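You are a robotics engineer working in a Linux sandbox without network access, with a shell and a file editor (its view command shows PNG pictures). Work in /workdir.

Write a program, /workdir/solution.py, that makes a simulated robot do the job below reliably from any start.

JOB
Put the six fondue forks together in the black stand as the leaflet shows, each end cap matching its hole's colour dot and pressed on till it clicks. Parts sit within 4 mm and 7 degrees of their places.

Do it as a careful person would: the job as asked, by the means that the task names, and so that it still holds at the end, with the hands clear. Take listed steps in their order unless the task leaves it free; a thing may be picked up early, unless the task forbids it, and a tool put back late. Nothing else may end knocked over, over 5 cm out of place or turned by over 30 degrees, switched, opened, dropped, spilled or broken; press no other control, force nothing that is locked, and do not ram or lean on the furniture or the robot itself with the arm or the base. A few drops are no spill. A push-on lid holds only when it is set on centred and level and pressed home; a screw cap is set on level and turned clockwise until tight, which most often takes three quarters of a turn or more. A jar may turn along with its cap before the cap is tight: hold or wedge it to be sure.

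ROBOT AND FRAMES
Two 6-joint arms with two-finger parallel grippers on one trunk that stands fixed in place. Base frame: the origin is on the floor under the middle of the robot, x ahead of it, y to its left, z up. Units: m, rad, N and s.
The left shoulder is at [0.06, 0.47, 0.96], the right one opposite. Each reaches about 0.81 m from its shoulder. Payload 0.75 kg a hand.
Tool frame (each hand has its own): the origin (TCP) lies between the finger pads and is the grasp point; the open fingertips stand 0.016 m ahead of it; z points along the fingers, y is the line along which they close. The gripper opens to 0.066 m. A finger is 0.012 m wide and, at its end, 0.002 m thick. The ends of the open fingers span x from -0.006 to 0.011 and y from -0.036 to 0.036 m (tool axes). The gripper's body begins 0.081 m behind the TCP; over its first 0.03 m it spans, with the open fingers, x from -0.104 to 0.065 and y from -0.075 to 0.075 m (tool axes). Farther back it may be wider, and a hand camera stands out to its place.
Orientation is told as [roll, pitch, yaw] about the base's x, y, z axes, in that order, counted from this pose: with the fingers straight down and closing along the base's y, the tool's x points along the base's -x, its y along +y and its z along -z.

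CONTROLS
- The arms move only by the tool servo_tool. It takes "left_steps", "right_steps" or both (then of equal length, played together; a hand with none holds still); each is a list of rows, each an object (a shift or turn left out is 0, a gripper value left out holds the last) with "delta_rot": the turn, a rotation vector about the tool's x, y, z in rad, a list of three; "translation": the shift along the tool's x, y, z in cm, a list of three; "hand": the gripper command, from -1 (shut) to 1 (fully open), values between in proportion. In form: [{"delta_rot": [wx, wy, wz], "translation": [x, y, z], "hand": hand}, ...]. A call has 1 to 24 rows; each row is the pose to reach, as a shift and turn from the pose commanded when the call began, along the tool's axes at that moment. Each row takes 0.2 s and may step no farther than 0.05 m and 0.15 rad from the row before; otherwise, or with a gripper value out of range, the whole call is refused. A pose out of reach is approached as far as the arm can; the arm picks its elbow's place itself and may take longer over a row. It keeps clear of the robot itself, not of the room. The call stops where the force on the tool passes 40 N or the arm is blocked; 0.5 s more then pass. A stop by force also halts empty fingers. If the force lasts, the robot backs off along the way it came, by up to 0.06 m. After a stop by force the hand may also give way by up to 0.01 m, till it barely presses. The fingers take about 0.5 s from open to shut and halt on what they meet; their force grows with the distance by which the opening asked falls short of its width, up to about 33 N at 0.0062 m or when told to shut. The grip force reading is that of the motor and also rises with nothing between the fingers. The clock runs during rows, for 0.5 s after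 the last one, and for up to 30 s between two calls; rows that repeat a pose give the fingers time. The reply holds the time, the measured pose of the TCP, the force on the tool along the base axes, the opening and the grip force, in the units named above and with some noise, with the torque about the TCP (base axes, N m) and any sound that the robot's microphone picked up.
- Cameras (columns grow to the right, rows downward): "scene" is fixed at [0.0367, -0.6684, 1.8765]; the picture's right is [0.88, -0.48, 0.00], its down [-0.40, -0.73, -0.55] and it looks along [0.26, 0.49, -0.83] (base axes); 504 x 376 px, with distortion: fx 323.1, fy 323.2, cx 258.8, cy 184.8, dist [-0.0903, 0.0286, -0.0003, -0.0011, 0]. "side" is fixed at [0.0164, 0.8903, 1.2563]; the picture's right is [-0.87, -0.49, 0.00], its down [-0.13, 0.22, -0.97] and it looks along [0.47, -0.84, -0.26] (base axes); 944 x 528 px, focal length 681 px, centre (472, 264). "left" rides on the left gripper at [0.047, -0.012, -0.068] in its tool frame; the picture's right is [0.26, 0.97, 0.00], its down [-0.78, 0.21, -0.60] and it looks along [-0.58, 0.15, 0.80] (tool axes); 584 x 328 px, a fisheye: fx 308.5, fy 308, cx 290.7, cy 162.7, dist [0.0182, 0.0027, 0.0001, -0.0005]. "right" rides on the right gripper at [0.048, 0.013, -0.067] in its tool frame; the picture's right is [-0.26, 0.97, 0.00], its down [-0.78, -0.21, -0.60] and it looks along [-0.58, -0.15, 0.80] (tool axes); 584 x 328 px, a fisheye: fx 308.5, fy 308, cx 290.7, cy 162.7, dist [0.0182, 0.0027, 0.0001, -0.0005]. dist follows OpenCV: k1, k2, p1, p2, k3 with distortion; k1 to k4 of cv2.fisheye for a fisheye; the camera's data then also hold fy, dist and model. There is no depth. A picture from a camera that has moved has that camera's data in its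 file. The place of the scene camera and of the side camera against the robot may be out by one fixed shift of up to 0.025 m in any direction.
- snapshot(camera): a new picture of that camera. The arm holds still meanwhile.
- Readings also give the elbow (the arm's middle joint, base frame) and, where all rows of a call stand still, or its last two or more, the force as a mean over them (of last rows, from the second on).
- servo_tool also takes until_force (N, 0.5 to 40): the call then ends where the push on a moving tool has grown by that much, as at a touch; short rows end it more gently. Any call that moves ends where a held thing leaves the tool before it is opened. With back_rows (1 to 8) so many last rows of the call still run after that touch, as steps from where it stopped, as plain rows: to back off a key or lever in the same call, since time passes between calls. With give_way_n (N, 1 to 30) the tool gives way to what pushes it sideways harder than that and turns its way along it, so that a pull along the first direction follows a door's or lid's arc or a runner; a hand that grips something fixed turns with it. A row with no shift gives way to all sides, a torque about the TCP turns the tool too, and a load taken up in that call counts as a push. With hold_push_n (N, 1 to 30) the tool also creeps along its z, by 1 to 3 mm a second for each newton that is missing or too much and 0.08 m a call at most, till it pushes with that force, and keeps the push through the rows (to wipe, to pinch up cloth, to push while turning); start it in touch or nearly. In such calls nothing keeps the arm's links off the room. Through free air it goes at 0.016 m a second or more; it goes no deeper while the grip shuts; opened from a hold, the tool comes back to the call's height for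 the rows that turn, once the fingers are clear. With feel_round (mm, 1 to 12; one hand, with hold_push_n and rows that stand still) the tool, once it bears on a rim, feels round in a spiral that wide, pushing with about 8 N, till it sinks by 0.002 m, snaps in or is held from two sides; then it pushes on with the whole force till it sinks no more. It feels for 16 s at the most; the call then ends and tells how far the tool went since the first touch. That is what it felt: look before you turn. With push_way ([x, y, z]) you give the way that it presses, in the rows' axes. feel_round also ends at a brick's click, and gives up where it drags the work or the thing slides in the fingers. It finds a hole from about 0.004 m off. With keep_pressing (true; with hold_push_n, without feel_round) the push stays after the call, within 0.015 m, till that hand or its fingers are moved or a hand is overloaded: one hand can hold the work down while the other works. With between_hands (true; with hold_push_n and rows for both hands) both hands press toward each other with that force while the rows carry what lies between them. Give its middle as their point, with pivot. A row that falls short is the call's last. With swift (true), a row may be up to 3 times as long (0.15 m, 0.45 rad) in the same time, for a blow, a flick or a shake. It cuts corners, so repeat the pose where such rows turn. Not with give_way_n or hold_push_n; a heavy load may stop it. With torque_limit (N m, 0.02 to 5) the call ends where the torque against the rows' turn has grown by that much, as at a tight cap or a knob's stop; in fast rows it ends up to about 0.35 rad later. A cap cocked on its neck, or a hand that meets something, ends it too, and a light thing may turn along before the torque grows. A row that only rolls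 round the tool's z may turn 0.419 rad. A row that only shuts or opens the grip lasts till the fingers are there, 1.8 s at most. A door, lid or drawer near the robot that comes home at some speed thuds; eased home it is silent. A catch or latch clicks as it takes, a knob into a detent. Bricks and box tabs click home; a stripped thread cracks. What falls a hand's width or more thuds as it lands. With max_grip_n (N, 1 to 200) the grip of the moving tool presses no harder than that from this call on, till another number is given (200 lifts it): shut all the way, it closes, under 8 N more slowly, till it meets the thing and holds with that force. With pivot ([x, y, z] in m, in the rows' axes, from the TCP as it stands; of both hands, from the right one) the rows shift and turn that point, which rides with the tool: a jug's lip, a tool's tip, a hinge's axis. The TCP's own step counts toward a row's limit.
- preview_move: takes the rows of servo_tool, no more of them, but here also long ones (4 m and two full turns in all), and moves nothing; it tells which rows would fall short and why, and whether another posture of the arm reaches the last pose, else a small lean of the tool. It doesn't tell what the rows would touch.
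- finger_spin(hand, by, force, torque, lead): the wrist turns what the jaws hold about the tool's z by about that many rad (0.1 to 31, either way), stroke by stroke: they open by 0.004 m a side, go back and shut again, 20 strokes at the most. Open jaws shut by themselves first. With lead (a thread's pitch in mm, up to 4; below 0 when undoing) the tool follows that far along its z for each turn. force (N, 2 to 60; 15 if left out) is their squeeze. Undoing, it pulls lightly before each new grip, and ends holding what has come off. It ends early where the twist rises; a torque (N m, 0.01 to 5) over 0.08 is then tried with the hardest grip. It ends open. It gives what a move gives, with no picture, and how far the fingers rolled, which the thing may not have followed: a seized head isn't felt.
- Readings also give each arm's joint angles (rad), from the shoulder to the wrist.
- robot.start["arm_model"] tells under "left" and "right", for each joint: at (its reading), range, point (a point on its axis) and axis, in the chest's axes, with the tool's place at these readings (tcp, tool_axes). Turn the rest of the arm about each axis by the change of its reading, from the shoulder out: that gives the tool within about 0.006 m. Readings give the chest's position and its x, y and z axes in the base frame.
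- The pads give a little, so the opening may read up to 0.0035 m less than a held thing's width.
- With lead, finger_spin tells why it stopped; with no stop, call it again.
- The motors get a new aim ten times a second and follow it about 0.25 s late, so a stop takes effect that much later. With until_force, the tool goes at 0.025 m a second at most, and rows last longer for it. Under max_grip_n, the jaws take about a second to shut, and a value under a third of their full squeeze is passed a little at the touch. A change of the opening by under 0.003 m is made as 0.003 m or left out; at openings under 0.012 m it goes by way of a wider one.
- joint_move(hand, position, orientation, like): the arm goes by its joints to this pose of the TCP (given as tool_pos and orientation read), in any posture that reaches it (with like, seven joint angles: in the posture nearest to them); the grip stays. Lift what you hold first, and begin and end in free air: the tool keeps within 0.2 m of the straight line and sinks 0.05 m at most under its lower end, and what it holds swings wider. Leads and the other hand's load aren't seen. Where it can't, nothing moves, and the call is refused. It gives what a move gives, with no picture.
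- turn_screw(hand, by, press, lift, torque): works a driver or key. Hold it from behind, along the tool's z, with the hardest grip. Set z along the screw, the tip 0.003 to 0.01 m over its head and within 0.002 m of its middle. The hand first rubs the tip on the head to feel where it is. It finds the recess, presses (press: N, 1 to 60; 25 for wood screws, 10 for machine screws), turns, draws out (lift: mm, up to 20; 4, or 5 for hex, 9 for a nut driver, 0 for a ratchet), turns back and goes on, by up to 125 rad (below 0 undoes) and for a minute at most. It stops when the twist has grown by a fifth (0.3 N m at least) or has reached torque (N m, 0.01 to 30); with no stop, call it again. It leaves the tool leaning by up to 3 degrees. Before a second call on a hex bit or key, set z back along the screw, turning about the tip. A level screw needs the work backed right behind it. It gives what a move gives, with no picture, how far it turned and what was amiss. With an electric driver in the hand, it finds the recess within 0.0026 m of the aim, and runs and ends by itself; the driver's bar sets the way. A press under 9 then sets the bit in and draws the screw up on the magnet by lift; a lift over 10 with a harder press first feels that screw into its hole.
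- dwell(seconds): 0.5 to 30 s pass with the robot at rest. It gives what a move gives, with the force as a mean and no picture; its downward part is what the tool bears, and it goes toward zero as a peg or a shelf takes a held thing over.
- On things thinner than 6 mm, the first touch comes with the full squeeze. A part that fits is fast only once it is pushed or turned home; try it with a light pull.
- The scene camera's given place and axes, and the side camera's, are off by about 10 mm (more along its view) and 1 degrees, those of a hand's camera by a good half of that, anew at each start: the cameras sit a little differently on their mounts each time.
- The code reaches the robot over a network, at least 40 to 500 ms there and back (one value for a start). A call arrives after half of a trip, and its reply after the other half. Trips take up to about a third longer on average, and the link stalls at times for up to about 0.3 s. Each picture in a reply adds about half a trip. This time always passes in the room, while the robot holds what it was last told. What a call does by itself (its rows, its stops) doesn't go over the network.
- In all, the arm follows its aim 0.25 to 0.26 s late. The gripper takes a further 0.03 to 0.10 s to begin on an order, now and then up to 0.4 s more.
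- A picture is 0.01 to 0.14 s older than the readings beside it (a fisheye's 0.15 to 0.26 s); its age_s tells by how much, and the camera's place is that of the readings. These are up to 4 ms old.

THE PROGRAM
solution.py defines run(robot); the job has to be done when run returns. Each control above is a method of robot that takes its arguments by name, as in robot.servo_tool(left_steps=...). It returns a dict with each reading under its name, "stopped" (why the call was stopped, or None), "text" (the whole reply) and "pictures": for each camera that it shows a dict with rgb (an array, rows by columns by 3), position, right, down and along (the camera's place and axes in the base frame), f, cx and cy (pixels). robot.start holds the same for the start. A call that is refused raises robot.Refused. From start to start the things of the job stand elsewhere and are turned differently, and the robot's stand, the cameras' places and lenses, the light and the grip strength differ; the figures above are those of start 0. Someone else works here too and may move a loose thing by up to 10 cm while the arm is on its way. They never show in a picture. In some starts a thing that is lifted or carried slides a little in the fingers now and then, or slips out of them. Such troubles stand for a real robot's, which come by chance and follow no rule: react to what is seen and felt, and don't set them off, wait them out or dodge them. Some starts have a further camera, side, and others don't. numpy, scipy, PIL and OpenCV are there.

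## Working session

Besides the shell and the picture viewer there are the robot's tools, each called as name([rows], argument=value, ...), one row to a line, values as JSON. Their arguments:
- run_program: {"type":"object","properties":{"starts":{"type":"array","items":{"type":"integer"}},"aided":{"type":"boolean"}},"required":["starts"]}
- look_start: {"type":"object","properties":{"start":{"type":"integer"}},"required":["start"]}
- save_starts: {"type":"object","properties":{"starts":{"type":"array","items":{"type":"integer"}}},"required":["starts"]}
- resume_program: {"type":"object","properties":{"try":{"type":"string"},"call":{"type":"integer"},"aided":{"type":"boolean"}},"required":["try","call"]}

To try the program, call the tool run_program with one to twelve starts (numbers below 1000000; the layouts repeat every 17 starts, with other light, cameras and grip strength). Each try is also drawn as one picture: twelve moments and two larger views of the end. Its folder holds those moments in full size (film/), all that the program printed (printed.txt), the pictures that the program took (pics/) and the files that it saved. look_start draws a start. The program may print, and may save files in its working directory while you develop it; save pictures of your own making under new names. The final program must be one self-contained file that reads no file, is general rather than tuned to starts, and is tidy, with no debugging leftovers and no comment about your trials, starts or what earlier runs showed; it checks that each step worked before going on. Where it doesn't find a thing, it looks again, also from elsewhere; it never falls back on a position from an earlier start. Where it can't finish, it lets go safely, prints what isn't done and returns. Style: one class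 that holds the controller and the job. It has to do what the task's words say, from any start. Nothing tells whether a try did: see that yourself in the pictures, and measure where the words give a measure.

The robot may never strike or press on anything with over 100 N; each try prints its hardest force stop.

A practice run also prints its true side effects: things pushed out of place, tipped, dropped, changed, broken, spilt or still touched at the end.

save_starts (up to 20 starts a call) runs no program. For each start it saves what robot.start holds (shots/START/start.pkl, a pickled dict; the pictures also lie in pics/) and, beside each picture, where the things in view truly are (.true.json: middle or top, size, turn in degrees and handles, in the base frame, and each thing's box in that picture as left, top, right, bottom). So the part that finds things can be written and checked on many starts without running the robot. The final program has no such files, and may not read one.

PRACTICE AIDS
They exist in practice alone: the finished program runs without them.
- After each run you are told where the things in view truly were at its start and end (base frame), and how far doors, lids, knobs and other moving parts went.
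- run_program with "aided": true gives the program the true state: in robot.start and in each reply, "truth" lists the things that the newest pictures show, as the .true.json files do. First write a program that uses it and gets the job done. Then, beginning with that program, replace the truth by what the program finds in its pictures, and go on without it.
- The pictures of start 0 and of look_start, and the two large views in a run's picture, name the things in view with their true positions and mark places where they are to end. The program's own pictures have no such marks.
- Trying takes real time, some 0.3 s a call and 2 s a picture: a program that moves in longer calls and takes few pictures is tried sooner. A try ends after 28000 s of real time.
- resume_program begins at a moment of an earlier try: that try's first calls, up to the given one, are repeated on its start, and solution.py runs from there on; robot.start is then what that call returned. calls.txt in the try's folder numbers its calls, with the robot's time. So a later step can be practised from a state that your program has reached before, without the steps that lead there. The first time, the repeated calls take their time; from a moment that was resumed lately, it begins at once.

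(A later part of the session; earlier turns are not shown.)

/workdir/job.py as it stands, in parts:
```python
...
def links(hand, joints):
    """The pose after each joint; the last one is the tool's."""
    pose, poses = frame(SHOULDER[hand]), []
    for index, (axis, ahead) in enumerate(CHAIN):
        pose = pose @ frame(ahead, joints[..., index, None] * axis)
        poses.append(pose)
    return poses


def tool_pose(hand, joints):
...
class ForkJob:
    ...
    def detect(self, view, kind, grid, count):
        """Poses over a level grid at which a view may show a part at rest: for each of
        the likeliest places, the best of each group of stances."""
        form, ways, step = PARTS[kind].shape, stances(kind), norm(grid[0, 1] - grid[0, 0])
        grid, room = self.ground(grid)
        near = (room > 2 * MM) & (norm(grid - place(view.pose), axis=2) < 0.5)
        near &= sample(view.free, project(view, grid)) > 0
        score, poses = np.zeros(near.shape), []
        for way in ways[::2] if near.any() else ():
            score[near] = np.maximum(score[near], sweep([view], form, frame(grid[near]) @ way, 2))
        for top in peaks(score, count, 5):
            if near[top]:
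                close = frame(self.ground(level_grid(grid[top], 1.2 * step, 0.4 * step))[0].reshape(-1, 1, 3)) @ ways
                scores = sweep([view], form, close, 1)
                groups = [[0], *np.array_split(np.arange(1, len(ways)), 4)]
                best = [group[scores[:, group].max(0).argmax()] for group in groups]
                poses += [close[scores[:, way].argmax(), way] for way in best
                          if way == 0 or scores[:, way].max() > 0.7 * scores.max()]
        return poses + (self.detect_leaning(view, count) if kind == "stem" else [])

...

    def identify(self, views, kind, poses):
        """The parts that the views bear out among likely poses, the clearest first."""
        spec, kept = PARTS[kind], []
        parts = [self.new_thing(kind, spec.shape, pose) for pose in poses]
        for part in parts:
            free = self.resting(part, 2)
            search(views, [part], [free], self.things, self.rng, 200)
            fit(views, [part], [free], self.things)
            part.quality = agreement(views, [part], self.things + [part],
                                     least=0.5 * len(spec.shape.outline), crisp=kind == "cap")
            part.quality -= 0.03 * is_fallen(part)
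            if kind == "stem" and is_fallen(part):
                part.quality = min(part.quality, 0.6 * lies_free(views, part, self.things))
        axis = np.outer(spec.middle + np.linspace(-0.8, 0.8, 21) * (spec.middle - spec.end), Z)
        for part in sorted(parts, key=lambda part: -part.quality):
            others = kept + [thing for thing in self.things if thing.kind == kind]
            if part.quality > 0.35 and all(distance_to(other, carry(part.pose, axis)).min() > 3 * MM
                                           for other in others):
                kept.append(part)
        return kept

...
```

```bash
cd /workdir && cat src/g_work.py
```

```text
    # ------------------------------------------------------------ planning

    def seat(self, kind, hole):
        """Where a part of this kind ends in a hole's fork."""
        if kind == "stem":
            return self.stand.pose @ frame(STAND_HOLES[hole] * MM)
        return self.forks[hole][0].pose @ frame(PARTS[kind].seat * Z)

    def ease(self, hand, tools, opening, rise, part):
        """For a table of tool poses at a part: above zero if the hand can come, rise and leave,
        and the higher the more room and reach it has to spare. After a trouble, chance has a say."""
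        spare = np.ones(tools.shape[:2])
        for back, up in ((0, 0), (0, rise), (STAND_OFF, 0), (STAND_OFF / 2, 0), (0, rise / 2), (0, rise / 5)):
            good = spare > 0
            joints = joints_for(hand, frame(up * Z) @ tools[good] @ frame(-back * Z))
            value = self.joint_margin(hand, joints) / 0.2
            room = self.room(hand, joints[value > 0], opening, [part], loaded=False)
            value[value > 0] = np.minimum(value[value > 0], np.interp(room / MM, (-1.5, 1.5, 8), (0, 0.07, 1)))
            spare[good] = np.minimum(spare[good], value)
        neighbours = (np.roll(spare, 1, 1).clip(0) + np.roll(spare, -1, 1).clip(0)) / 2
        chance = self.rng.uniform(1 - self.unrest, 1, spare.shape)
        return np.where(spare > 0, 0.9 * spare + 0.1 * neighbours, 0) * chance

    @staticmethod
    def easiest(poses, eases):
        """The hand and the pose with the highest ease."""
        side, *index = np.unravel_index(np.argmax(eases), np.shape(eases))
        if not np.any(eases):
            raise RuntimeError("no hand has room for the next step")
        return HANDS[side], poses[tuple(index)]

    def eases(self, kind, pose, rise, part=None):
        """For each hand and grip, the ease of every grasp of a part at a pose."""
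        spec = PARTS[kind]
        return {hand: [way.worth * self.ease(hand, pose @ way.poses, spec.width + way.play, rise, part)
                       for way in spec.grips] for hand in HANDS}

    @staticmethod
    def moves(part, goal, taking, putting):
        """For each hand and grip that can, the easiest way to bring a part to a goal (a hole or a pose)."""
        spec = PARTS[part.kind]
        for hand in HANDS:
            for way, first, second in zip(spec.grips, taking[hand], putting[hand]):
                both = np.minimum(first.max(1), second.max(1))
                both += 0.05 * both * (first.mean(1) + second.mean(1))
                row = both.argmax()
                if both[row] > 0:
                    yield Record(ease=both[row], hand=hand, part=part, origin=part.pose, goal=goal,
                                 opening=spec.width + way.play, take=way.poses[row, first[row].argmax()],
                                 put=way.poses[row, second[row].argmax()])

    def stops(self, kind):
        """Free poses on the board at which a part may be stood."""
        points, room = self.ground(carry(self.board.pose, PARTS[kind].stops * MM))
        return frame(points[room > 19 * MM])

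    def detours(self, parts, hole, taking, putting):
        """First moves of two, for a hole to which no hand brings a part with ease. A stem comes
        from another hole; a handle or cap is stood on the board, to be taken anew."""
        kind, lift = parts[0].kind, PARTS[parts[0].kind].lift
        if kind == "stem":
            for fork in self.forks:
                if fork and not getattr(fork[0], "relayed", False):
                    yield from self.moves(fork[0], hole, self.eases(kind, fork[0].pose, lift, fork[0]), putting)
            return
        for stop in self.stops(kind):
            there = self.eases(kind, stop, lift)
            onward = max((move.ease for move in self.moves(parts[0], hole, there, putting)), default=0)
            for part in parts if onward else ():
                for move in self.moves(part, stop, taking[part.name], there):
                    move.ease = 0.7 * min(move.ease, onward) + 0.001 * onward
                    yield move

    def plan(self, kind):
        """The next move for a kind of part, or None. The hole that is hardest to reach comes
        first; moves with next to no room come last."""
        spec, loose = PARTS[kind], self.loose(kind)
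        self.unexplored.shape = KITCHEN if any(map(is_low, loose)) else CAP_LEVEL
        taking = {part.name: self.eases(kind, part.pose, spec.lift, part) for part in loose}
        putting = {hole: self.eases(kind, self.seat(kind, hole), spec.depth + HOVER, *self.forks[hole][-1:])
                   for hole in self.open_holes(kind)}
        tight = []
        for hole in sorted(putting, key=lambda hole: np.sum(list(putting[hole].values()))):
            parts = [part for part in loose if getattr(part, "hole", hole) == hole]
            moves = [move for part in parts for move in self.moves(part, hole, taking[part.name], putting[hole])]
            if parts and all(move.ease < 0.15 for move in moves):
                moves += self.detours(parts, hole, taking, putting[hole])
            tight += moves
            if any(move.ease > TIGHT for move in moves):
                break
        return max(tight, key=lambda move: move.ease, default=None)

    # ------------------------------------------------------------ taking a part

    def spot(self, hand, part, shift):
        """Corrects a resting part's pose by a close view and rates how clearly it shows.
        Gives its pose as the hand's readings place it."""
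        view = self.snap(hand)
        before, near = view.pose, [thing for thing in self.landmarks() if thing is not part]
        freedoms = [freedom([view], view.pose, 1.5, 0.2), self.resting(part, shift)]
        search([view], near, freedoms[:1], self.things, self.rng, 500)
        search([view], [part], freedoms[1:], self.things, self.rng, 500)
        fit([view], near + [part], freedoms, self.things)
        part.quality = agreement([view], [part], self.things, crisp=part.kind == "cap")
        if part.kind == "cap" and self.hole_for([view], part) not in (part.hole, None):
            part.quality = 0
        return before @ inv(view.pose) @ part.pose

    def expect(self, part, least):
        """Gives up a part that did not show where it was thought to be."""
        if part.quality < least:
            self.lose(part)
            raise RuntimeError(f"a {part.kind} is not where it should be")

    def approach(self, hand, part, grasp, opening, shift):
        """Brings the open hand before a part; gives the part's pose as spot does."""
        self.park(OTHER[hand])
        self.set_opening(hand, opening)
        stand_off = part.pose @ grasp @ frame(-STAND_OFF * Z)
        self.travel(hand, joints_for(hand, stand_off))
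        self.settle(hand, stand_off, PAD, 2.5 * MM)
        return self.spot(hand, part, shift)

    def draw_back(self, hand):
        self.glide(hand, self.tool(hand) @ frame(-STAND_OFF * Z), 10 * MM)

    def grip_at(self, hand, tool):
        """Moves the open hand in to a pose and shuts it there."""
        before = self.tool(hand)
        self.glide(hand, tool, 10 * MM)
        if norm(carry(self.tool(hand), PAD) - carry(tool, PAD)) > 8 * MM:
            self.glide(hand, before, 10 * MM)
            raise RuntimeError(f"something is in the {hand} hand's way")
        self.settle(hand, tool, PAD, 0.8 * MM)
        self.jump(hand, self.aim_for(hand, self.joints(hand), 0))
        self.set_opening(hand, 0)

    def holds(self, hand):
        return self.opening(hand) > max(0.3 * MM, PARTS[self.arms[hand].held.kind].width - 5 * MM)

    def take(self, move):
        """Grips a part and lifts it clear."""
        hand, part, arm = move.hand, move.part, self.arms[move.hand]
        tool = self.approach(hand, part, move.take, move.opening, 3) @ move.take
        self.expect(part, 0.4)
        self.grip_at(hand, tool)
        part.relayed = self.unseat(part)
        arm.held, arm.in_hand, self.move, self.clicked = part, inv(move.take), move, False
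        if self.holds(hand):
            self.glide(hand, frame(PARTS[part.kind].lift * Z) @ self.tool(hand), 8 * MM)

    def release(self, move):
        """Eases off, lets go and draws the fingers back."""
        hand = move.hand
        self.steer(hand, [self.aim_for(hand, self.joints(hand), 0)], 6 * MM, rest=1)
        self.arms[hand].held = self.move = None
        self.set_opening(hand, move.opening)
        self.draw_back(hand)

    def set_down(self, move, pose, grasp):
        """Rests the held part at a pose."""
        hand, part = move.hand, move.part
        tool = self.over_seat(hand, pose @ grasp, pose, 0)
        above = frame(PARTS[part.kind].lift * Z) @ tool
        self.travel(hand, joints_for(hand, above))
        self.settle(hand, above, PAD, MM)
        self.glide(hand, frame(-2 * MM * Z) @ tool, 4 * MM)
        self.release(move)
        part.pose = pose

    def put_back(self, move):
        """Rests the held part where it was taken; a handle beside its peg."""
        pose = move.origin
        if move.part.kind == "handle" and pose[2, 2] > 0.7:
            pose = min(self.stops("handle"), key=lambda stop: norm(place(stop) - place(pose)), default=pose)
        self.set_down(move, pose, move.take)

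    def slide_rack(self, shift):
        """Takes the empty rack by a side wall and slides it along the counter."""
        rack, opening = self.rack, 36 * MM
        walls = frame(np.array([(x, -30, 62) for x in (-60.5, 60.5)]) * MM, 90 * DEG * Z)[:, None]
        poses = walls @ turned(Y, np.arange(90, 140, 6) * DEG) @ frame(-PAD)
        hand, grasp = self.easiest(poses, [
            np.minimum(self.ease(hand, rack.pose @ poses, opening, 0, None),
                       self.ease(hand, frame(shift) @ rack.pose @ poses, opening, 0, rack)) for hand in HANDS])
        self.grip_at(hand, self.approach(hand, rack, grasp, opening, 3) @ grasp)
        start = self.tool(hand)
        try:
            if self.opening(hand) < 5 * MM:
                raise RuntimeError("the rack is not in the hand")
            self.glide(hand, frame(shift) @ start, 6 * MM)
        finally:
            rack.pose = frame((place(self.tool(hand)) - place(start)) * (1, 1, 0)) @ rack.pose
            self.set_opening(hand, opening)
            self.draw_back(hand)
        self.spot(hand, rack, 3)

    # ------------------------------------------------------------ fitting a part

    def over_seat(self, hand, tool, seat, height):
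        """The tool pose nearest to the given one with the held part in line above its seat."""
        part = tool @ self.arms[hand].in_hand
        return about(place(part), swing(part[:3, 2], seat[:3, 2]), carry(seat, height * Z) - place(part)) @ tool

    def watch(self, hand, hole):
        """Three views of the held part and its place from the other hand: well apart, so that no
        one background misleads, and not along the row, where the forks would hide one another."""
        part = self.arms[hand].held
        kind, seat = PARTS[part.kind], self.seat(part.kind, hole)
        mouth = carry(seat, (kind.depth + kind.end) * Z)
        targets = np.array([mouth - 15 * MM * Z * (part.kind != "stem") + 2 * MM * Z,
                            carry(part.pose, kind.end * Z), carry(part.pose, kind.middle / 2 * Z)])
        path = [joints_for(hand, self.over_seat(hand, self.tool(hand), seat, share * kind.depth))
                for share in (0, 0.5)]
        views = []

        def across(joints, candidates):
            eyes = np.array([place(view.pose) for view in views] or [carry(self.tool(hand), -0.1 * Z)])
            rays = unit(candidates - mouth)
            level = unit(rays * (1, 1, 0))
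            apart = abs(np.cross(level[:, None], unit((eyes - mouth) * (1, 1, 0)))[..., 2]).min(1)
            lined_up = np.maximum(0, 0.45 - abs(level @ self.stand.pose[:3, 1]))
            chance = 0.3 * self.unrest * self.rng.normal(size=len(rays))
            return apart - 5 * lined_up - 2 * norm(candidates - mouth, axis=1) - abs(rays[:, 2] - 0.35) + chance

        for _ in range(3):
            view = self.look(OTHER[hand], targets, (0.15, 0.36), across, path, [part] + self.forks[hole])
            if view:
                views.append(view)
        if not views:
            raise RuntimeError("the other hand cannot see the place")
        return views

    def measure(self, hand, hole, views):
        """Measures the held part against its place in the other hand's views and a view of its own."""
        arm, part, own = self.arms[hand], self.arms[hand].held, self.snap(hand)
        fork, group = self.forks[hole], [self.stand] + sum(self.forks, [])
        pads = self.tool(hand) @ frame(PAD)
        for member in fork:
            member.pose = self.seat(member.kind, hole)
        cameras = [freedom([view], view.pose, 1.5, 0.2) for view in views]
        for view, camera in zip(views, cameras):
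            search([view], group, [camera], self.things, self.rng, 500)
        guess, tries = (part.pose, own.pose), []
        for slips in ((1,), (3, 1), (5, 2, 1)):
            part.pose, own.pose = guess
            for slip in slips:
                freedoms = [freedom([part], pads, (3 * slip, 0.7, 3 * slip), (1, 3 * slip, 1)),
                            freedom([part, own], pads, 2, 0.3)]
                search(views + [own], [part], freedoms, self.things, self.rng, 3000)
            quality = agreement(views + [own], [part], self.things, len(part.shape.outline))
            tries.append((quality - 0.02 * slips[0], part.pose, own.pose, freedoms))
        _, part.pose, own.pose, freedoms = max(tries, key=lambda attempt: attempt[0])
        if fork:
            freedoms.append(freedom(fork, fork[0].pose, (0.5, 0.5, 0.2), (0.15, 0.15, 0)))
            search(views, fork, freedoms[-1:], self.things, self.rng, 500)
        fit(views + [own], group + [part], freedoms + cameras, self.things)
        arm.in_hand = inv(self.tool(hand)) @ part.pose
        part.quality = agreement(views + [own], [part], self.things)
        return own

    def offset_from(self, hand, seat):
        """The held part's leading end, told from where it is when seated."""
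        part = self.arms[hand].held
        end = PARTS[part.kind].end * Z
        return carry(inv(seat) @ part.pose, end) - end

    def lower(self, hand, seat, height, pace):
        """Lowers the held part along its seat's axis; gives the height at which it ends."""
        self.glide(hand, self.over_seat(hand, self.tool(hand), seat, height), pace)
        return self.offset_from(hand, seat)[2]

    def enter(self, hand, hole, asides):
        """Brings the held part's end right over its place and lowers it; while it stands on the rim,
        tries each further offset. Gives whether it went on."""
        arm, kind = self.arms[hand], PARTS[self.arms[hand].held.kind]
        seat, measured = self.seat(arm.held.kind, hole), arm.in_hand
        for aside in asides:
            arm.in_hand = frame(-aside @ self.tool(hand)[:3, :3]) @ measured
            goal = self.over_seat(hand, self.tool(hand), seat, kind.depth + 4 * MM)
            self.glide(hand, goal, 5 * MM)
            self.settle(hand, goal, carry(arm.in_hand, kind.end * Z), kind.play)
            if self.lower(hand, seat, kind.depth - 10 * MM, 3 * MM) < kind.depth - kind.bite:
                return True
            self.lower(hand, seat, kind.depth + 8 * MM, 5 * MM)
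        arm.in_hand = measured
        self.lower(hand, seat, kind.depth + HOVER, 5 * MM)
        return False

    def press(self, hand, point, target, forces):
        """Pushes a point of the tool down on a target, harder step by step, till something clicks
        or slides. The joints are aimed so that the push stays upright."""
        joints, start, aside = self.joints(hand), carry(self.tool(hand), point), ZERO
        give = levers(hand, joints, start) / JOINT_STIFFNESS[:, None]
        rest = self.aim_for(hand, joints, np.tanh(give @ -Z / 2e-4))
        for force in forces:
            where = carry(self.tool(hand), point)
            if self.clicked or where[2] < start[2] - 4 * MM:
                break
            aside = aside + 400 * (target - where) * (1, 1, 0)
            self.steer(hand, [rest + give @ (aside - force * Z)], 6 * MM, rest=2)

    def put(self, move):
        """Fits the held part into or onto its place."""
        hand, part, hole, kind = move.hand, move.part, move.goal, PARTS[move.part.kind]
        seat = self.seat(part.kind, hole)
        if norm(self.offset_from(hand, seat)[:2]) < HOVER:
            self.lower(hand, seat, kind.depth + HOVER, 5 * MM)
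        else:
            self.travel(hand, joints_for(hand, frame((kind.depth + HOVER) * Z) @ seat @ move.put))
        for turns in HOPS:
            views = self.watch(hand, hole)
            self.measure(hand, hole, views)
            sight = unit(sum(unit(place(part.pose) - place(view.pose)) for view in views) * (1, 1, 0))
            if self.enter(hand, hole, [ZERO] + [carry(turned(Z, turn * DEG), 2 * MM * sight) for turn in turns]):
                break
            self.unrest = 0.6
        else:
            if part.kind != "stem":
                self.put_back(move)
                self.lose(part)
            raise RuntimeError(f"a {part.kind} does not go onto its place")
        seat = self.seat(part.kind, hole)
        if part.kind == "cap":
            forces = np.linspace(5, 0.72 * self.reading[hand + "_gripper_force"], 5)
            self.press(hand, place(self.arms[hand].in_hand), place(seat), forces)
        else:
            self.lower(hand, seat, 25 * MM, 8 * MM)
            self.lower(hand, seat, -4 * MM, 4 * MM)
        self.release(move)
        part.pose, part.home = seat, self.clicked
        if part.kind != "cap":
            self.spot(hand, part, 1)
            self.expect(part, 0.25)
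        part.pose, self.unrest = seat, 0
        self.forks[hole].append(part)

    def push_home(self, cap):
        """Presses a cap that sits on its fork home with the flat underside of the shut fingers."""
        top = frame(16 * MM * Z)
        tilts = turned(Y, np.pi / 2 + UNDERSIDE_SLOPE + np.array([0, 7, 14]) * DEG)[:, None]
        poses = top @ YAWS @ tilts @ frame(-UNDERSIDE)
        hand, grasp = self.easiest(poses, [
            self.ease(hand, cap.pose @ poses, 0, 2 * HOVER, cap) * [[1], [0.3], [0.1]] for hand in HANDS])
        pose = self.approach(hand, cap, frame(-HOVER * Z) @ grasp, 30 * MM, 0.5)
        tool, self.clicked = pose @ grasp, False
        self.glide(hand, frame(HOVER * Z) @ tool @ frame(-STAND_OFF * Z), 10 * MM)
        self.set_opening(hand, 0)
        self.glide(hand, frame(HOVER * Z) @ tool, 10 * MM)
        self.settle(hand, frame(7 * MM * Z) @ tool, UNDERSIDE, MM)
        self.glide(hand, frame(-4 * MM * Z) @ tool, 3 * MM)
        self.press(hand, UNDERSIDE, place(pose), np.arange(6, 35, 4))
        self.steer(hand, [self.aim_for(hand, self.joints(hand), 0)], 6 * MM)
        self.glide(hand, frame(2 * HOVER * Z) @ tool, 8 * MM)
        cap.home = self.clicked
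        if not cap.home:
            if self.unrest:
                self.lose(cap)
            raise RuntimeError("a cap does not click")

    # ------------------------------------------------------------ the whole job

    def unclicked(self):
        return [fork[2] for fork in self.forks if len(fork) == 3 and not getattr(fork[2], "home", False)]

    def take_next(self, kind):
        """Takes the next part; one that the empty rack hems in is made room for first."""
        move = self.plan(kind)
        hemmed_in = all(map(is_low, self.loose(kind))) and any(
            distance_to(self.rack, middle_of(part)[None], 0.15)[0] < 0.15 for part in self.loose(kind))
        if hemmed_in and self.rack_home is None and (move is None or move.ease < TIGHT):
            home = place(self.rack.pose)
            self.slide_rack(0.1 * Y * np.sign(home[1] - place(self.stand.pose)[1]))
            self.rack_home = home
        elif move:
            self.take(move)
        else:
            for part in filter(is_fallen, self.loose(kind)):
                self.lose(part)
            raise RuntimeError(f"no {kind} can be brought to its place")

    def work_on(self, kind):
        """Does the next piece of work on one kind of part."""
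        move = self.move
        if move and not self.holds(move.hand):
            self.release(move)
            self.lose(move.part)
            raise RuntimeError(f"a {kind} is not in the hand")
        if self.dots is None:
            self.survey()
        elif move and np.ndim(move.goal):
            self.set_down(move, move.goal, move.put)
        elif move:
            self.put(move)
        elif self.missing(kind) and (self.searches < 2 or not self.loose(kind)):
            self.find_parts(kind)
        elif self.open_holes(kind):
            self.take_next(kind)
        else:
            self.push_home(self.rng.choice(self.unclicked()))

    def assemble(self, kind):
        """Fits all parts of one kind, taking the work up again after a trouble."""
        troubles = 0
        while self.open_holes(kind) or self.unclicked():
            try:
                self.work_on(kind)
            except self.failures as trouble:
                troubles, self.unrest = troubles + 1, 0.6
                if troubles > 12:
                    raise
                print(f"Trying again: {trouble}.")

    def clear_hands(self):
        """Puts back what is still held and draws both arms away."""
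        try:
            if self.move and self.holds(self.move.hand):
                self.put_back(self.move)
            if self.rack_home is not None:
                self.slide_rack(self.rack_home - place(self.rack.pose))
            for hand in HANDS:
                self.park(hand)
        except self.failures as trouble:
            print(f"The hands are not clear: {trouble}.")

    def run(self):
        try:
            for kind in PARTS:
                self.assemble(kind)
            print("All six forks are together and every cap has clicked.")
        except self.failures as trouble:
            print(f"Not finished: {trouble}.")
            for number, fork in enumerate(self.forks, 1):
                lacking = list(PARTS)[len(fork):] or ["click"] * (fork[2] in self.unclicked())
                if lacking:
                    print(f"Fork {number} lacks its {', '.join(lacking)}.")
        self.clear_hands()


def run(robot):
    ForkJob(robot).run()
```

```bash
cd /workdir && cat ed.py && python3 - <<'E'
p='src/f_survey.py'
s=open(p).read()
a=s.index('        return poses + (self.detect_leaning')
b=s.index('    def identify(self, views, kind, poses):')
s=s[:a]+'        return poses\n\n'+s[b:]
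open(p,'w').write(s)
E
python3 -c "import dv"; grep -n "leaning" job.py; python3 -m pyflakes job.py 2>&1 | head; cat src/d_motion.py
```

```text
def sub(f,old,new,end=None):
    p='/workdir/src/'+f if '/' not in f else f
    if not p.endswith('.py'):
        import glob; p=glob.glob(p+'*.py')[0]
    s=open(p).read()
    assert s.count(old)==1,(f,s.count(old),old[:60])
    i=s.index(old); j=i+len(old) if end is None else s.index(end,i+len(old))
    open(p,'w').write(s[:i]+new+s[j:])
1083:        """Finds the leaning leaflet, which the arms must keep clear of."""
python3.13: No module named pyflakes

# ---------------------------------------------------------------- the job

class ForkJob:
    """Controls both arms and assembles the forks. A step that fails raises RuntimeError."""

    def __init__(self, robot):
        self.robot = robot
        self.failures = (RuntimeError, robot.Refused)
        self.reading = robot.start
        self.rng = np.random.default_rng(0)
        self.serial = 0
        self.arms = {hand: self.new_arm(hand) for hand in HANDS}
        self.unexplored = self.new_thing("unexplored", UNEXPLORED, frame())
        self.things = [self.new_thing("kitchen", KITCHEN, frame()), self.unexplored]
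        self.stand = self.board = self.rack = self.dots = self.wood = None
        self.move = self.lost_at = self.rack_home = None
        self.clicked, self.unrest, self.searches = False, 0, 0
        self.forks = [[] for _ in STAND_HOLES]

    def new_name(self, kind):
        self.serial += 1
        return f"{kind} {self.serial}"

    def new_thing(self, kind, form, pose):
        return Record(name=self.new_name(kind), kind=kind, shape=form, pose=pose)

    def add(self, kind, form, pose):
        self.things.append(self.new_thing(kind, form, pose))
        return self.things[-1]

    def new_arm(self, hand):
        """offset: true less read joint angles; aim: the commanded joint angles;
        lead: how far the aim must be ahead to move each joint backward and forward."""
        picture = self.robot.start["pictures"][hand]
        axes = Rotation.from_matrix(np.c_[picture["right"], picture["down"], picture["along"]])
        pose = self.read_pose(hand)
        return Record(name=hand, offset=np.zeros(6), aim=joints_for(hand, pose), synced=False,
                      lead=np.outer((-1, 1), JOINT_FRICTION), held=None, in_hand=None, lens=None,
                      mount=inv(pose) @ frame(picture["position"], axes.as_rotvec()))

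    # ------------------------------------------------------------ readings

    def read_pose(self, hand):
        turn = Rotation.from_euler("xyz", self.reading[hand + "_orientation"])
        return frame(self.reading[hand + "_tool_pos"], turn.as_rotvec()) @ FINGERS_DOWN

    def joints(self, hand):
        return joints_for(hand, self.read_pose(hand)) + self.arms[hand].offset

    def tool(self, hand):
        return tool_pose(hand, self.joints(hand))

    def opening(self, hand):
        return self.reading[hand + "_gripper_width"]

    def halt(self):
        """Why the last move did not run to its end, or None."""
        return self.reading["stopped"] or ("out of reach" if "out of reach" in self.reading["text"] else None)

    def take_reply(self, reply):
        self.reading = reply
        self.clicked |= any(sound in str(reply.get("heard")) for sound in ("snap", "click"))
        for hand, arm in self.arms.items():
            if arm.held:
                arm.held.pose = self.tool(hand) @ arm.in_hand
        if self.halt():
            for arm in self.arms.values():
                arm.synced = False
            raise RuntimeError(f"a move ended early: {self.halt()}")

    # ------------------------------------------------------------ commands

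    def aim_for(self, hand, joints, way):
        """The command that brings the soft joints to these angles, each moving in its way."""
        arm = self.arms[hand]
        lead = arm.lead.mean(0) + way * (arm.lead[1] - arm.lead[0]) / 2
        return joints - arm.offset + sag(hand, joints) + lead

    def jump(self, hand, aim):
        """A short absolute move; it is finer than rows and makes the commanded pose known."""
        arm, pose = self.arms[hand], tool_pose(hand, aim)
        if norm(place(pose) - place(self.read_pose(hand))) > 0.06:
            arm.synced = False
            raise RuntimeError(f"the {hand} hand is far from where it was sent")
        turn = Rotation.from_matrix((pose @ FINGERS_DOWN)[:3, :3])
        like = np.insert(aim * READING_SIGN[hand], 2, 0)
        try:
            reply = self.robot.joint_move(hand=hand, position=place(pose).tolist(), like=like.tolist(),
                                          orientation=turn.as_euler("xyz").tolist())
        except self.robot.Refused:
            return self.steer(hand, [aim], 0.01)
        arm.aim, arm.synced = aim, True
        self.take_reply(reply)

    def steer(self, hand, aims, pace, rest=0):
        """Rows through the aims, at most a pace (m) apart."""
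        arm, path = self.arms[hand], []
        for start, end in zip([arm.aim] + list(aims), aims):
            poses = tool_pose(hand, np.linspace(start, end, 9))
            steps = np.array([twist(step) for step in inv(poses[:-1]) @ poses[1:]])
            longest = max(norm(steps[:, :3], axis=1).max(), 0.33 * norm(steps[:, 3:], axis=1).max())
            path += list(np.linspace(start, end, int(8 * longest / pace) + 2)[1:])
        path += path[-1:] * rest
        for first in range(0, len(path), 24):
            some = np.array(path[first:first + 24])
            steps = map(twist, inv(tool_pose(hand, arm.aim)) @ tool_pose(hand, some))
            rows = [{"translation": (100 * step[:3]).tolist(), "delta_rot": step[3:].tolist()}
                    for step in steps]
            self.reading = self.robot.servo_tool(**{hand + "_steps": rows})
            arm.aim = joints_for(hand, self.read_pose(hand)) if self.halt() else some[-1]
            self.take_reply(self.reading)

    def follow(self, hand, path, pace, rest=0):
        """Moves along true joint angles, with friction and sag allowed for."""
        if not self.arms[hand].synced:
            self.jump(hand, self.aim_for(hand, self.joints(hand), 0))
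        aims = []
        for start, end in zip([self.joints(hand)] + list(path), path):
            way = np.tanh((end - start) / (0.02 * abs(end - start).max() + 1e-4))
            aims += [self.aim_for(hand, start + share * (end - start), way) for share in (0.25, 1)]
        self.steer(hand, aims, pace, rest)

    def glide(self, hand, goal, pace):
        """Moves the tool along a straight line."""
        start = self.tool(hand)
        step = twist(inv(start) @ goal)
        shares = np.linspace(0, 1, int(norm(step[:3]) / 0.02) + 2)[1:, None]
        path = joints_for(hand, start @ frame(shares * step[:3], shares * step[3:]))
        self.follow(hand, path, pace, rest=1)

    def settle(self, hand, goal, point, tolerance):
        """Trims the joints till a point of the tool is within tolerance of its place at the goal.
        Height counts less than sideways offset."""
        arm, weight = self.arms[hand], np.array([1, 1, 0.4, 0.04, 0.04, 0.01])
        for _ in range(7):
            joints = self.joints(hand)
            tool = tool_pose(hand, joints)
            miss = weight * np.r_[carry(goal, point) - carry(tool, point), twist(goal @ inv(tool))[3:]]
            if norm(miss) < tolerance:
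                break
            axes = [pose[:3, :3] @ axis for pose, (axis, _) in zip(links(hand, joints), CHAIN)]
            rates = np.c_[levers(hand, joints, carry(tool, point)), axes] * weight
            step = np.linalg.solve(rates @ rates.T + 0.015 ** 2 * np.eye(6), rates @ miss)
            way = np.sign(step) * (abs(step) * norm(rates, axis=1) > tolerance / 3)
            self.jump(hand, self.aim_for(hand, joints + step * abs(way), way))
            short = np.clip(joints + step - self.joints(hand), -0.006, 0.006)
            arm.lead = np.clip(arm.lead + 0.6 * short * np.array([way < 0, way > 0]), -0.02, 0.02)

    def set_opening(self, hand, width):
        rows = [{"hand": 2 * width / FULL_OPENING - 1}] * 4
        self.take_reply(self.robot.servo_tool(**{hand + "_steps": rows}))

    # ------------------------------------------------------------ room to move

    def hand_things(self, hand, tool):
        """Both fingers, the gripper's body and the camera for a pose of the tool."""
        half = self.opening(hand) / 2
        fingers = [tool @ frame(side * half * Y) @ np.diag([1, side, 1, 1]) for side in (1, -1)]
        return [*(self.new_thing("finger", FINGER, pose) for pose in fingers),
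                self.new_thing("gripper", GRIPPER, tool),
                self.new_thing("camera", CAMERA, tool @ self.arms[hand].mount)]

    def balls(self, hand, joints, opening, loaded=True):
        """Centres and radii of the balls that cover an arm and what it holds."""
        arm, poses = self.arms[hand], links(hand, joints)
        finger = FINGER_BALLS + np.r_[opening / 2 * Y, 0]
        balls = np.r_[finger, finger * (1, -1, 1, 1), GRIPPER_BALLS]
        if arm.held and loaded:
            load = [(0, 0, z, radius) for _, _, middle, radius, _, half, _ in arm.held.shape.prisms
                    for z in np.arange(middle - half, middle + half, 8 * MM) + min(half, 4 * MM)]
            load = np.array(load)
            balls = np.r_[balls, np.c_[carry(arm.in_hand, load[:, :3]), load[:, 3]]]
        centres = [carry(poses[-1], balls[:, :3]), carry(poses[2], FOREARM_BALLS[:, :3])]
        return np.concatenate(centres, -2), np.r_[balls[:, 3], FOREARM_BALLS[:, 3]]

    def room(self, hand, joints, opening, ignore=(), other_at=(), loaded=True):
        """For rows of joint angles: the least distance of the arm from everything else,
        the other arm included at the given joint angles."""
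        centres, radii = self.balls(hand, joints, opening, loaded)
        least = np.full(len(joints), 0.1)
        for thing in self.things:
            if thing not in ignore and thing is not self.arms[hand].held:
                least = np.minimum(least, (distance_to(thing, centres) - radii).min(1))
        for other_joints in other_at:
            others = self.balls(OTHER[hand], other_joints, self.opening(OTHER[hand]))
            for centre, radius in list(zip(*others))[::2]:
                gap = norm(centres - centre, axis=2) - radii - radius
                least = np.minimum(least, gap.min(1) - 0.015)
        return least

    def joint_margin(self, hand, joints):
        """How far (rad) the joints keep from their limits and from a stretched arm or wrist."""
        read = joints - self.arms[hand].offset
        return np.minimum(read - JOINT_LOW, JOINT_HIGH - read).min(-1)

    def route(self, hand, goal, attempts=250):
        """Joint angles to pass on a clear way to the goal, or None. Chains of random steps
        grow from both ends till two of them can be joined; the room asked for grows with
        the distance from the ends, and shrinks as attempts fail. After a halt the straight
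        way is not tried again."""
        start, arm, rng = self.joints(hand), self.arms[hand], self.rng
        ends = place(tool_pose(hand, np.array([start, goal])))

        def room(joints):
            return self.room(hand, joints, self.opening(hand), other_at=[self.joints(OTHER[hand])])

        def clear(a, b, care=1.0):
            path = np.linspace(a, b, int(abs(b - a).max() / 0.025) + 3)
            apart = norm(place(tool_pose(hand, path))[:, None] - ends, axis=2)
            wanted = np.minimum((slacks + 0.25 * care ** 2 * apart).min(1), 0.02 * care)
            return (room(path[::5]) > wanted[::5]).all() and (room(path) > wanted).all()

        def aside(joints):
            spread, tool = rng.uniform(0.2, 1.6), tool_pose(hand, joints)
            shift = rng.normal(size=3) * 0.05 + (-0.02, 0, 0.06) - 0.04 * tool[:3, 2]
            moved = joints_for(hand, frame(spread * shift) @ tool)
            if rng.random() < 0.5:
                moved[3:] = joints[3:] + spread * rng.normal(size=3) * 0.1
            return np.clip(moved, JOINT_LOW + arm.offset + 0.05, JOINT_HIGH + arm.offset)

        slacks = room(np.array([start, goal])) - 2 * MM
        if not self.halt() and clear(start, goal):
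            return [goal]
        chains = [[start]], [[goal]]
        for attempt in range(2 * attempts):
            own, others = chains[attempt % 2], chains[1 - attempt % 2]
            chain, care = own[rng.integers(len(own)) * (rng.random() < 0.6)], max(0.4, 1 - attempt / 300)
            via = aside(chain[-1])
            if clear(chain[-1], via, care):
                own.append(chain + [via])
                for partner in others[:1] + others[1:][-2:]:
                    if clear(via, partner[-1], care):
                        path = own[-1] + partner[::-1]
                        return (path[::-1] if attempt % 2 else path)[1:]
        return None

    def travel(self, hand, goal, path=None):
        """Moves through free air to true joint angles."""
        path = path or self.route(hand, goal)
        if path is None:
            raise RuntimeError(f"the {hand} arm finds no clear way")
        self.follow(hand, path, 0.025 if self.arms[hand].held else 0.04)
        if norm(place(self.tool(hand)) - place(tool_pose(hand, goal))) > 10 * MM:
            self.jump(hand, self.aim_for(hand, goal, 0))

    def park(self, hand):
        goal = joints_for(hand, frame((0.27, SHOULDER[hand][1], 1.27), 145 * DEG * Y))
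        if abs(self.joints(hand) - goal).max() > 0.1:
            self.travel(hand, goal)
```

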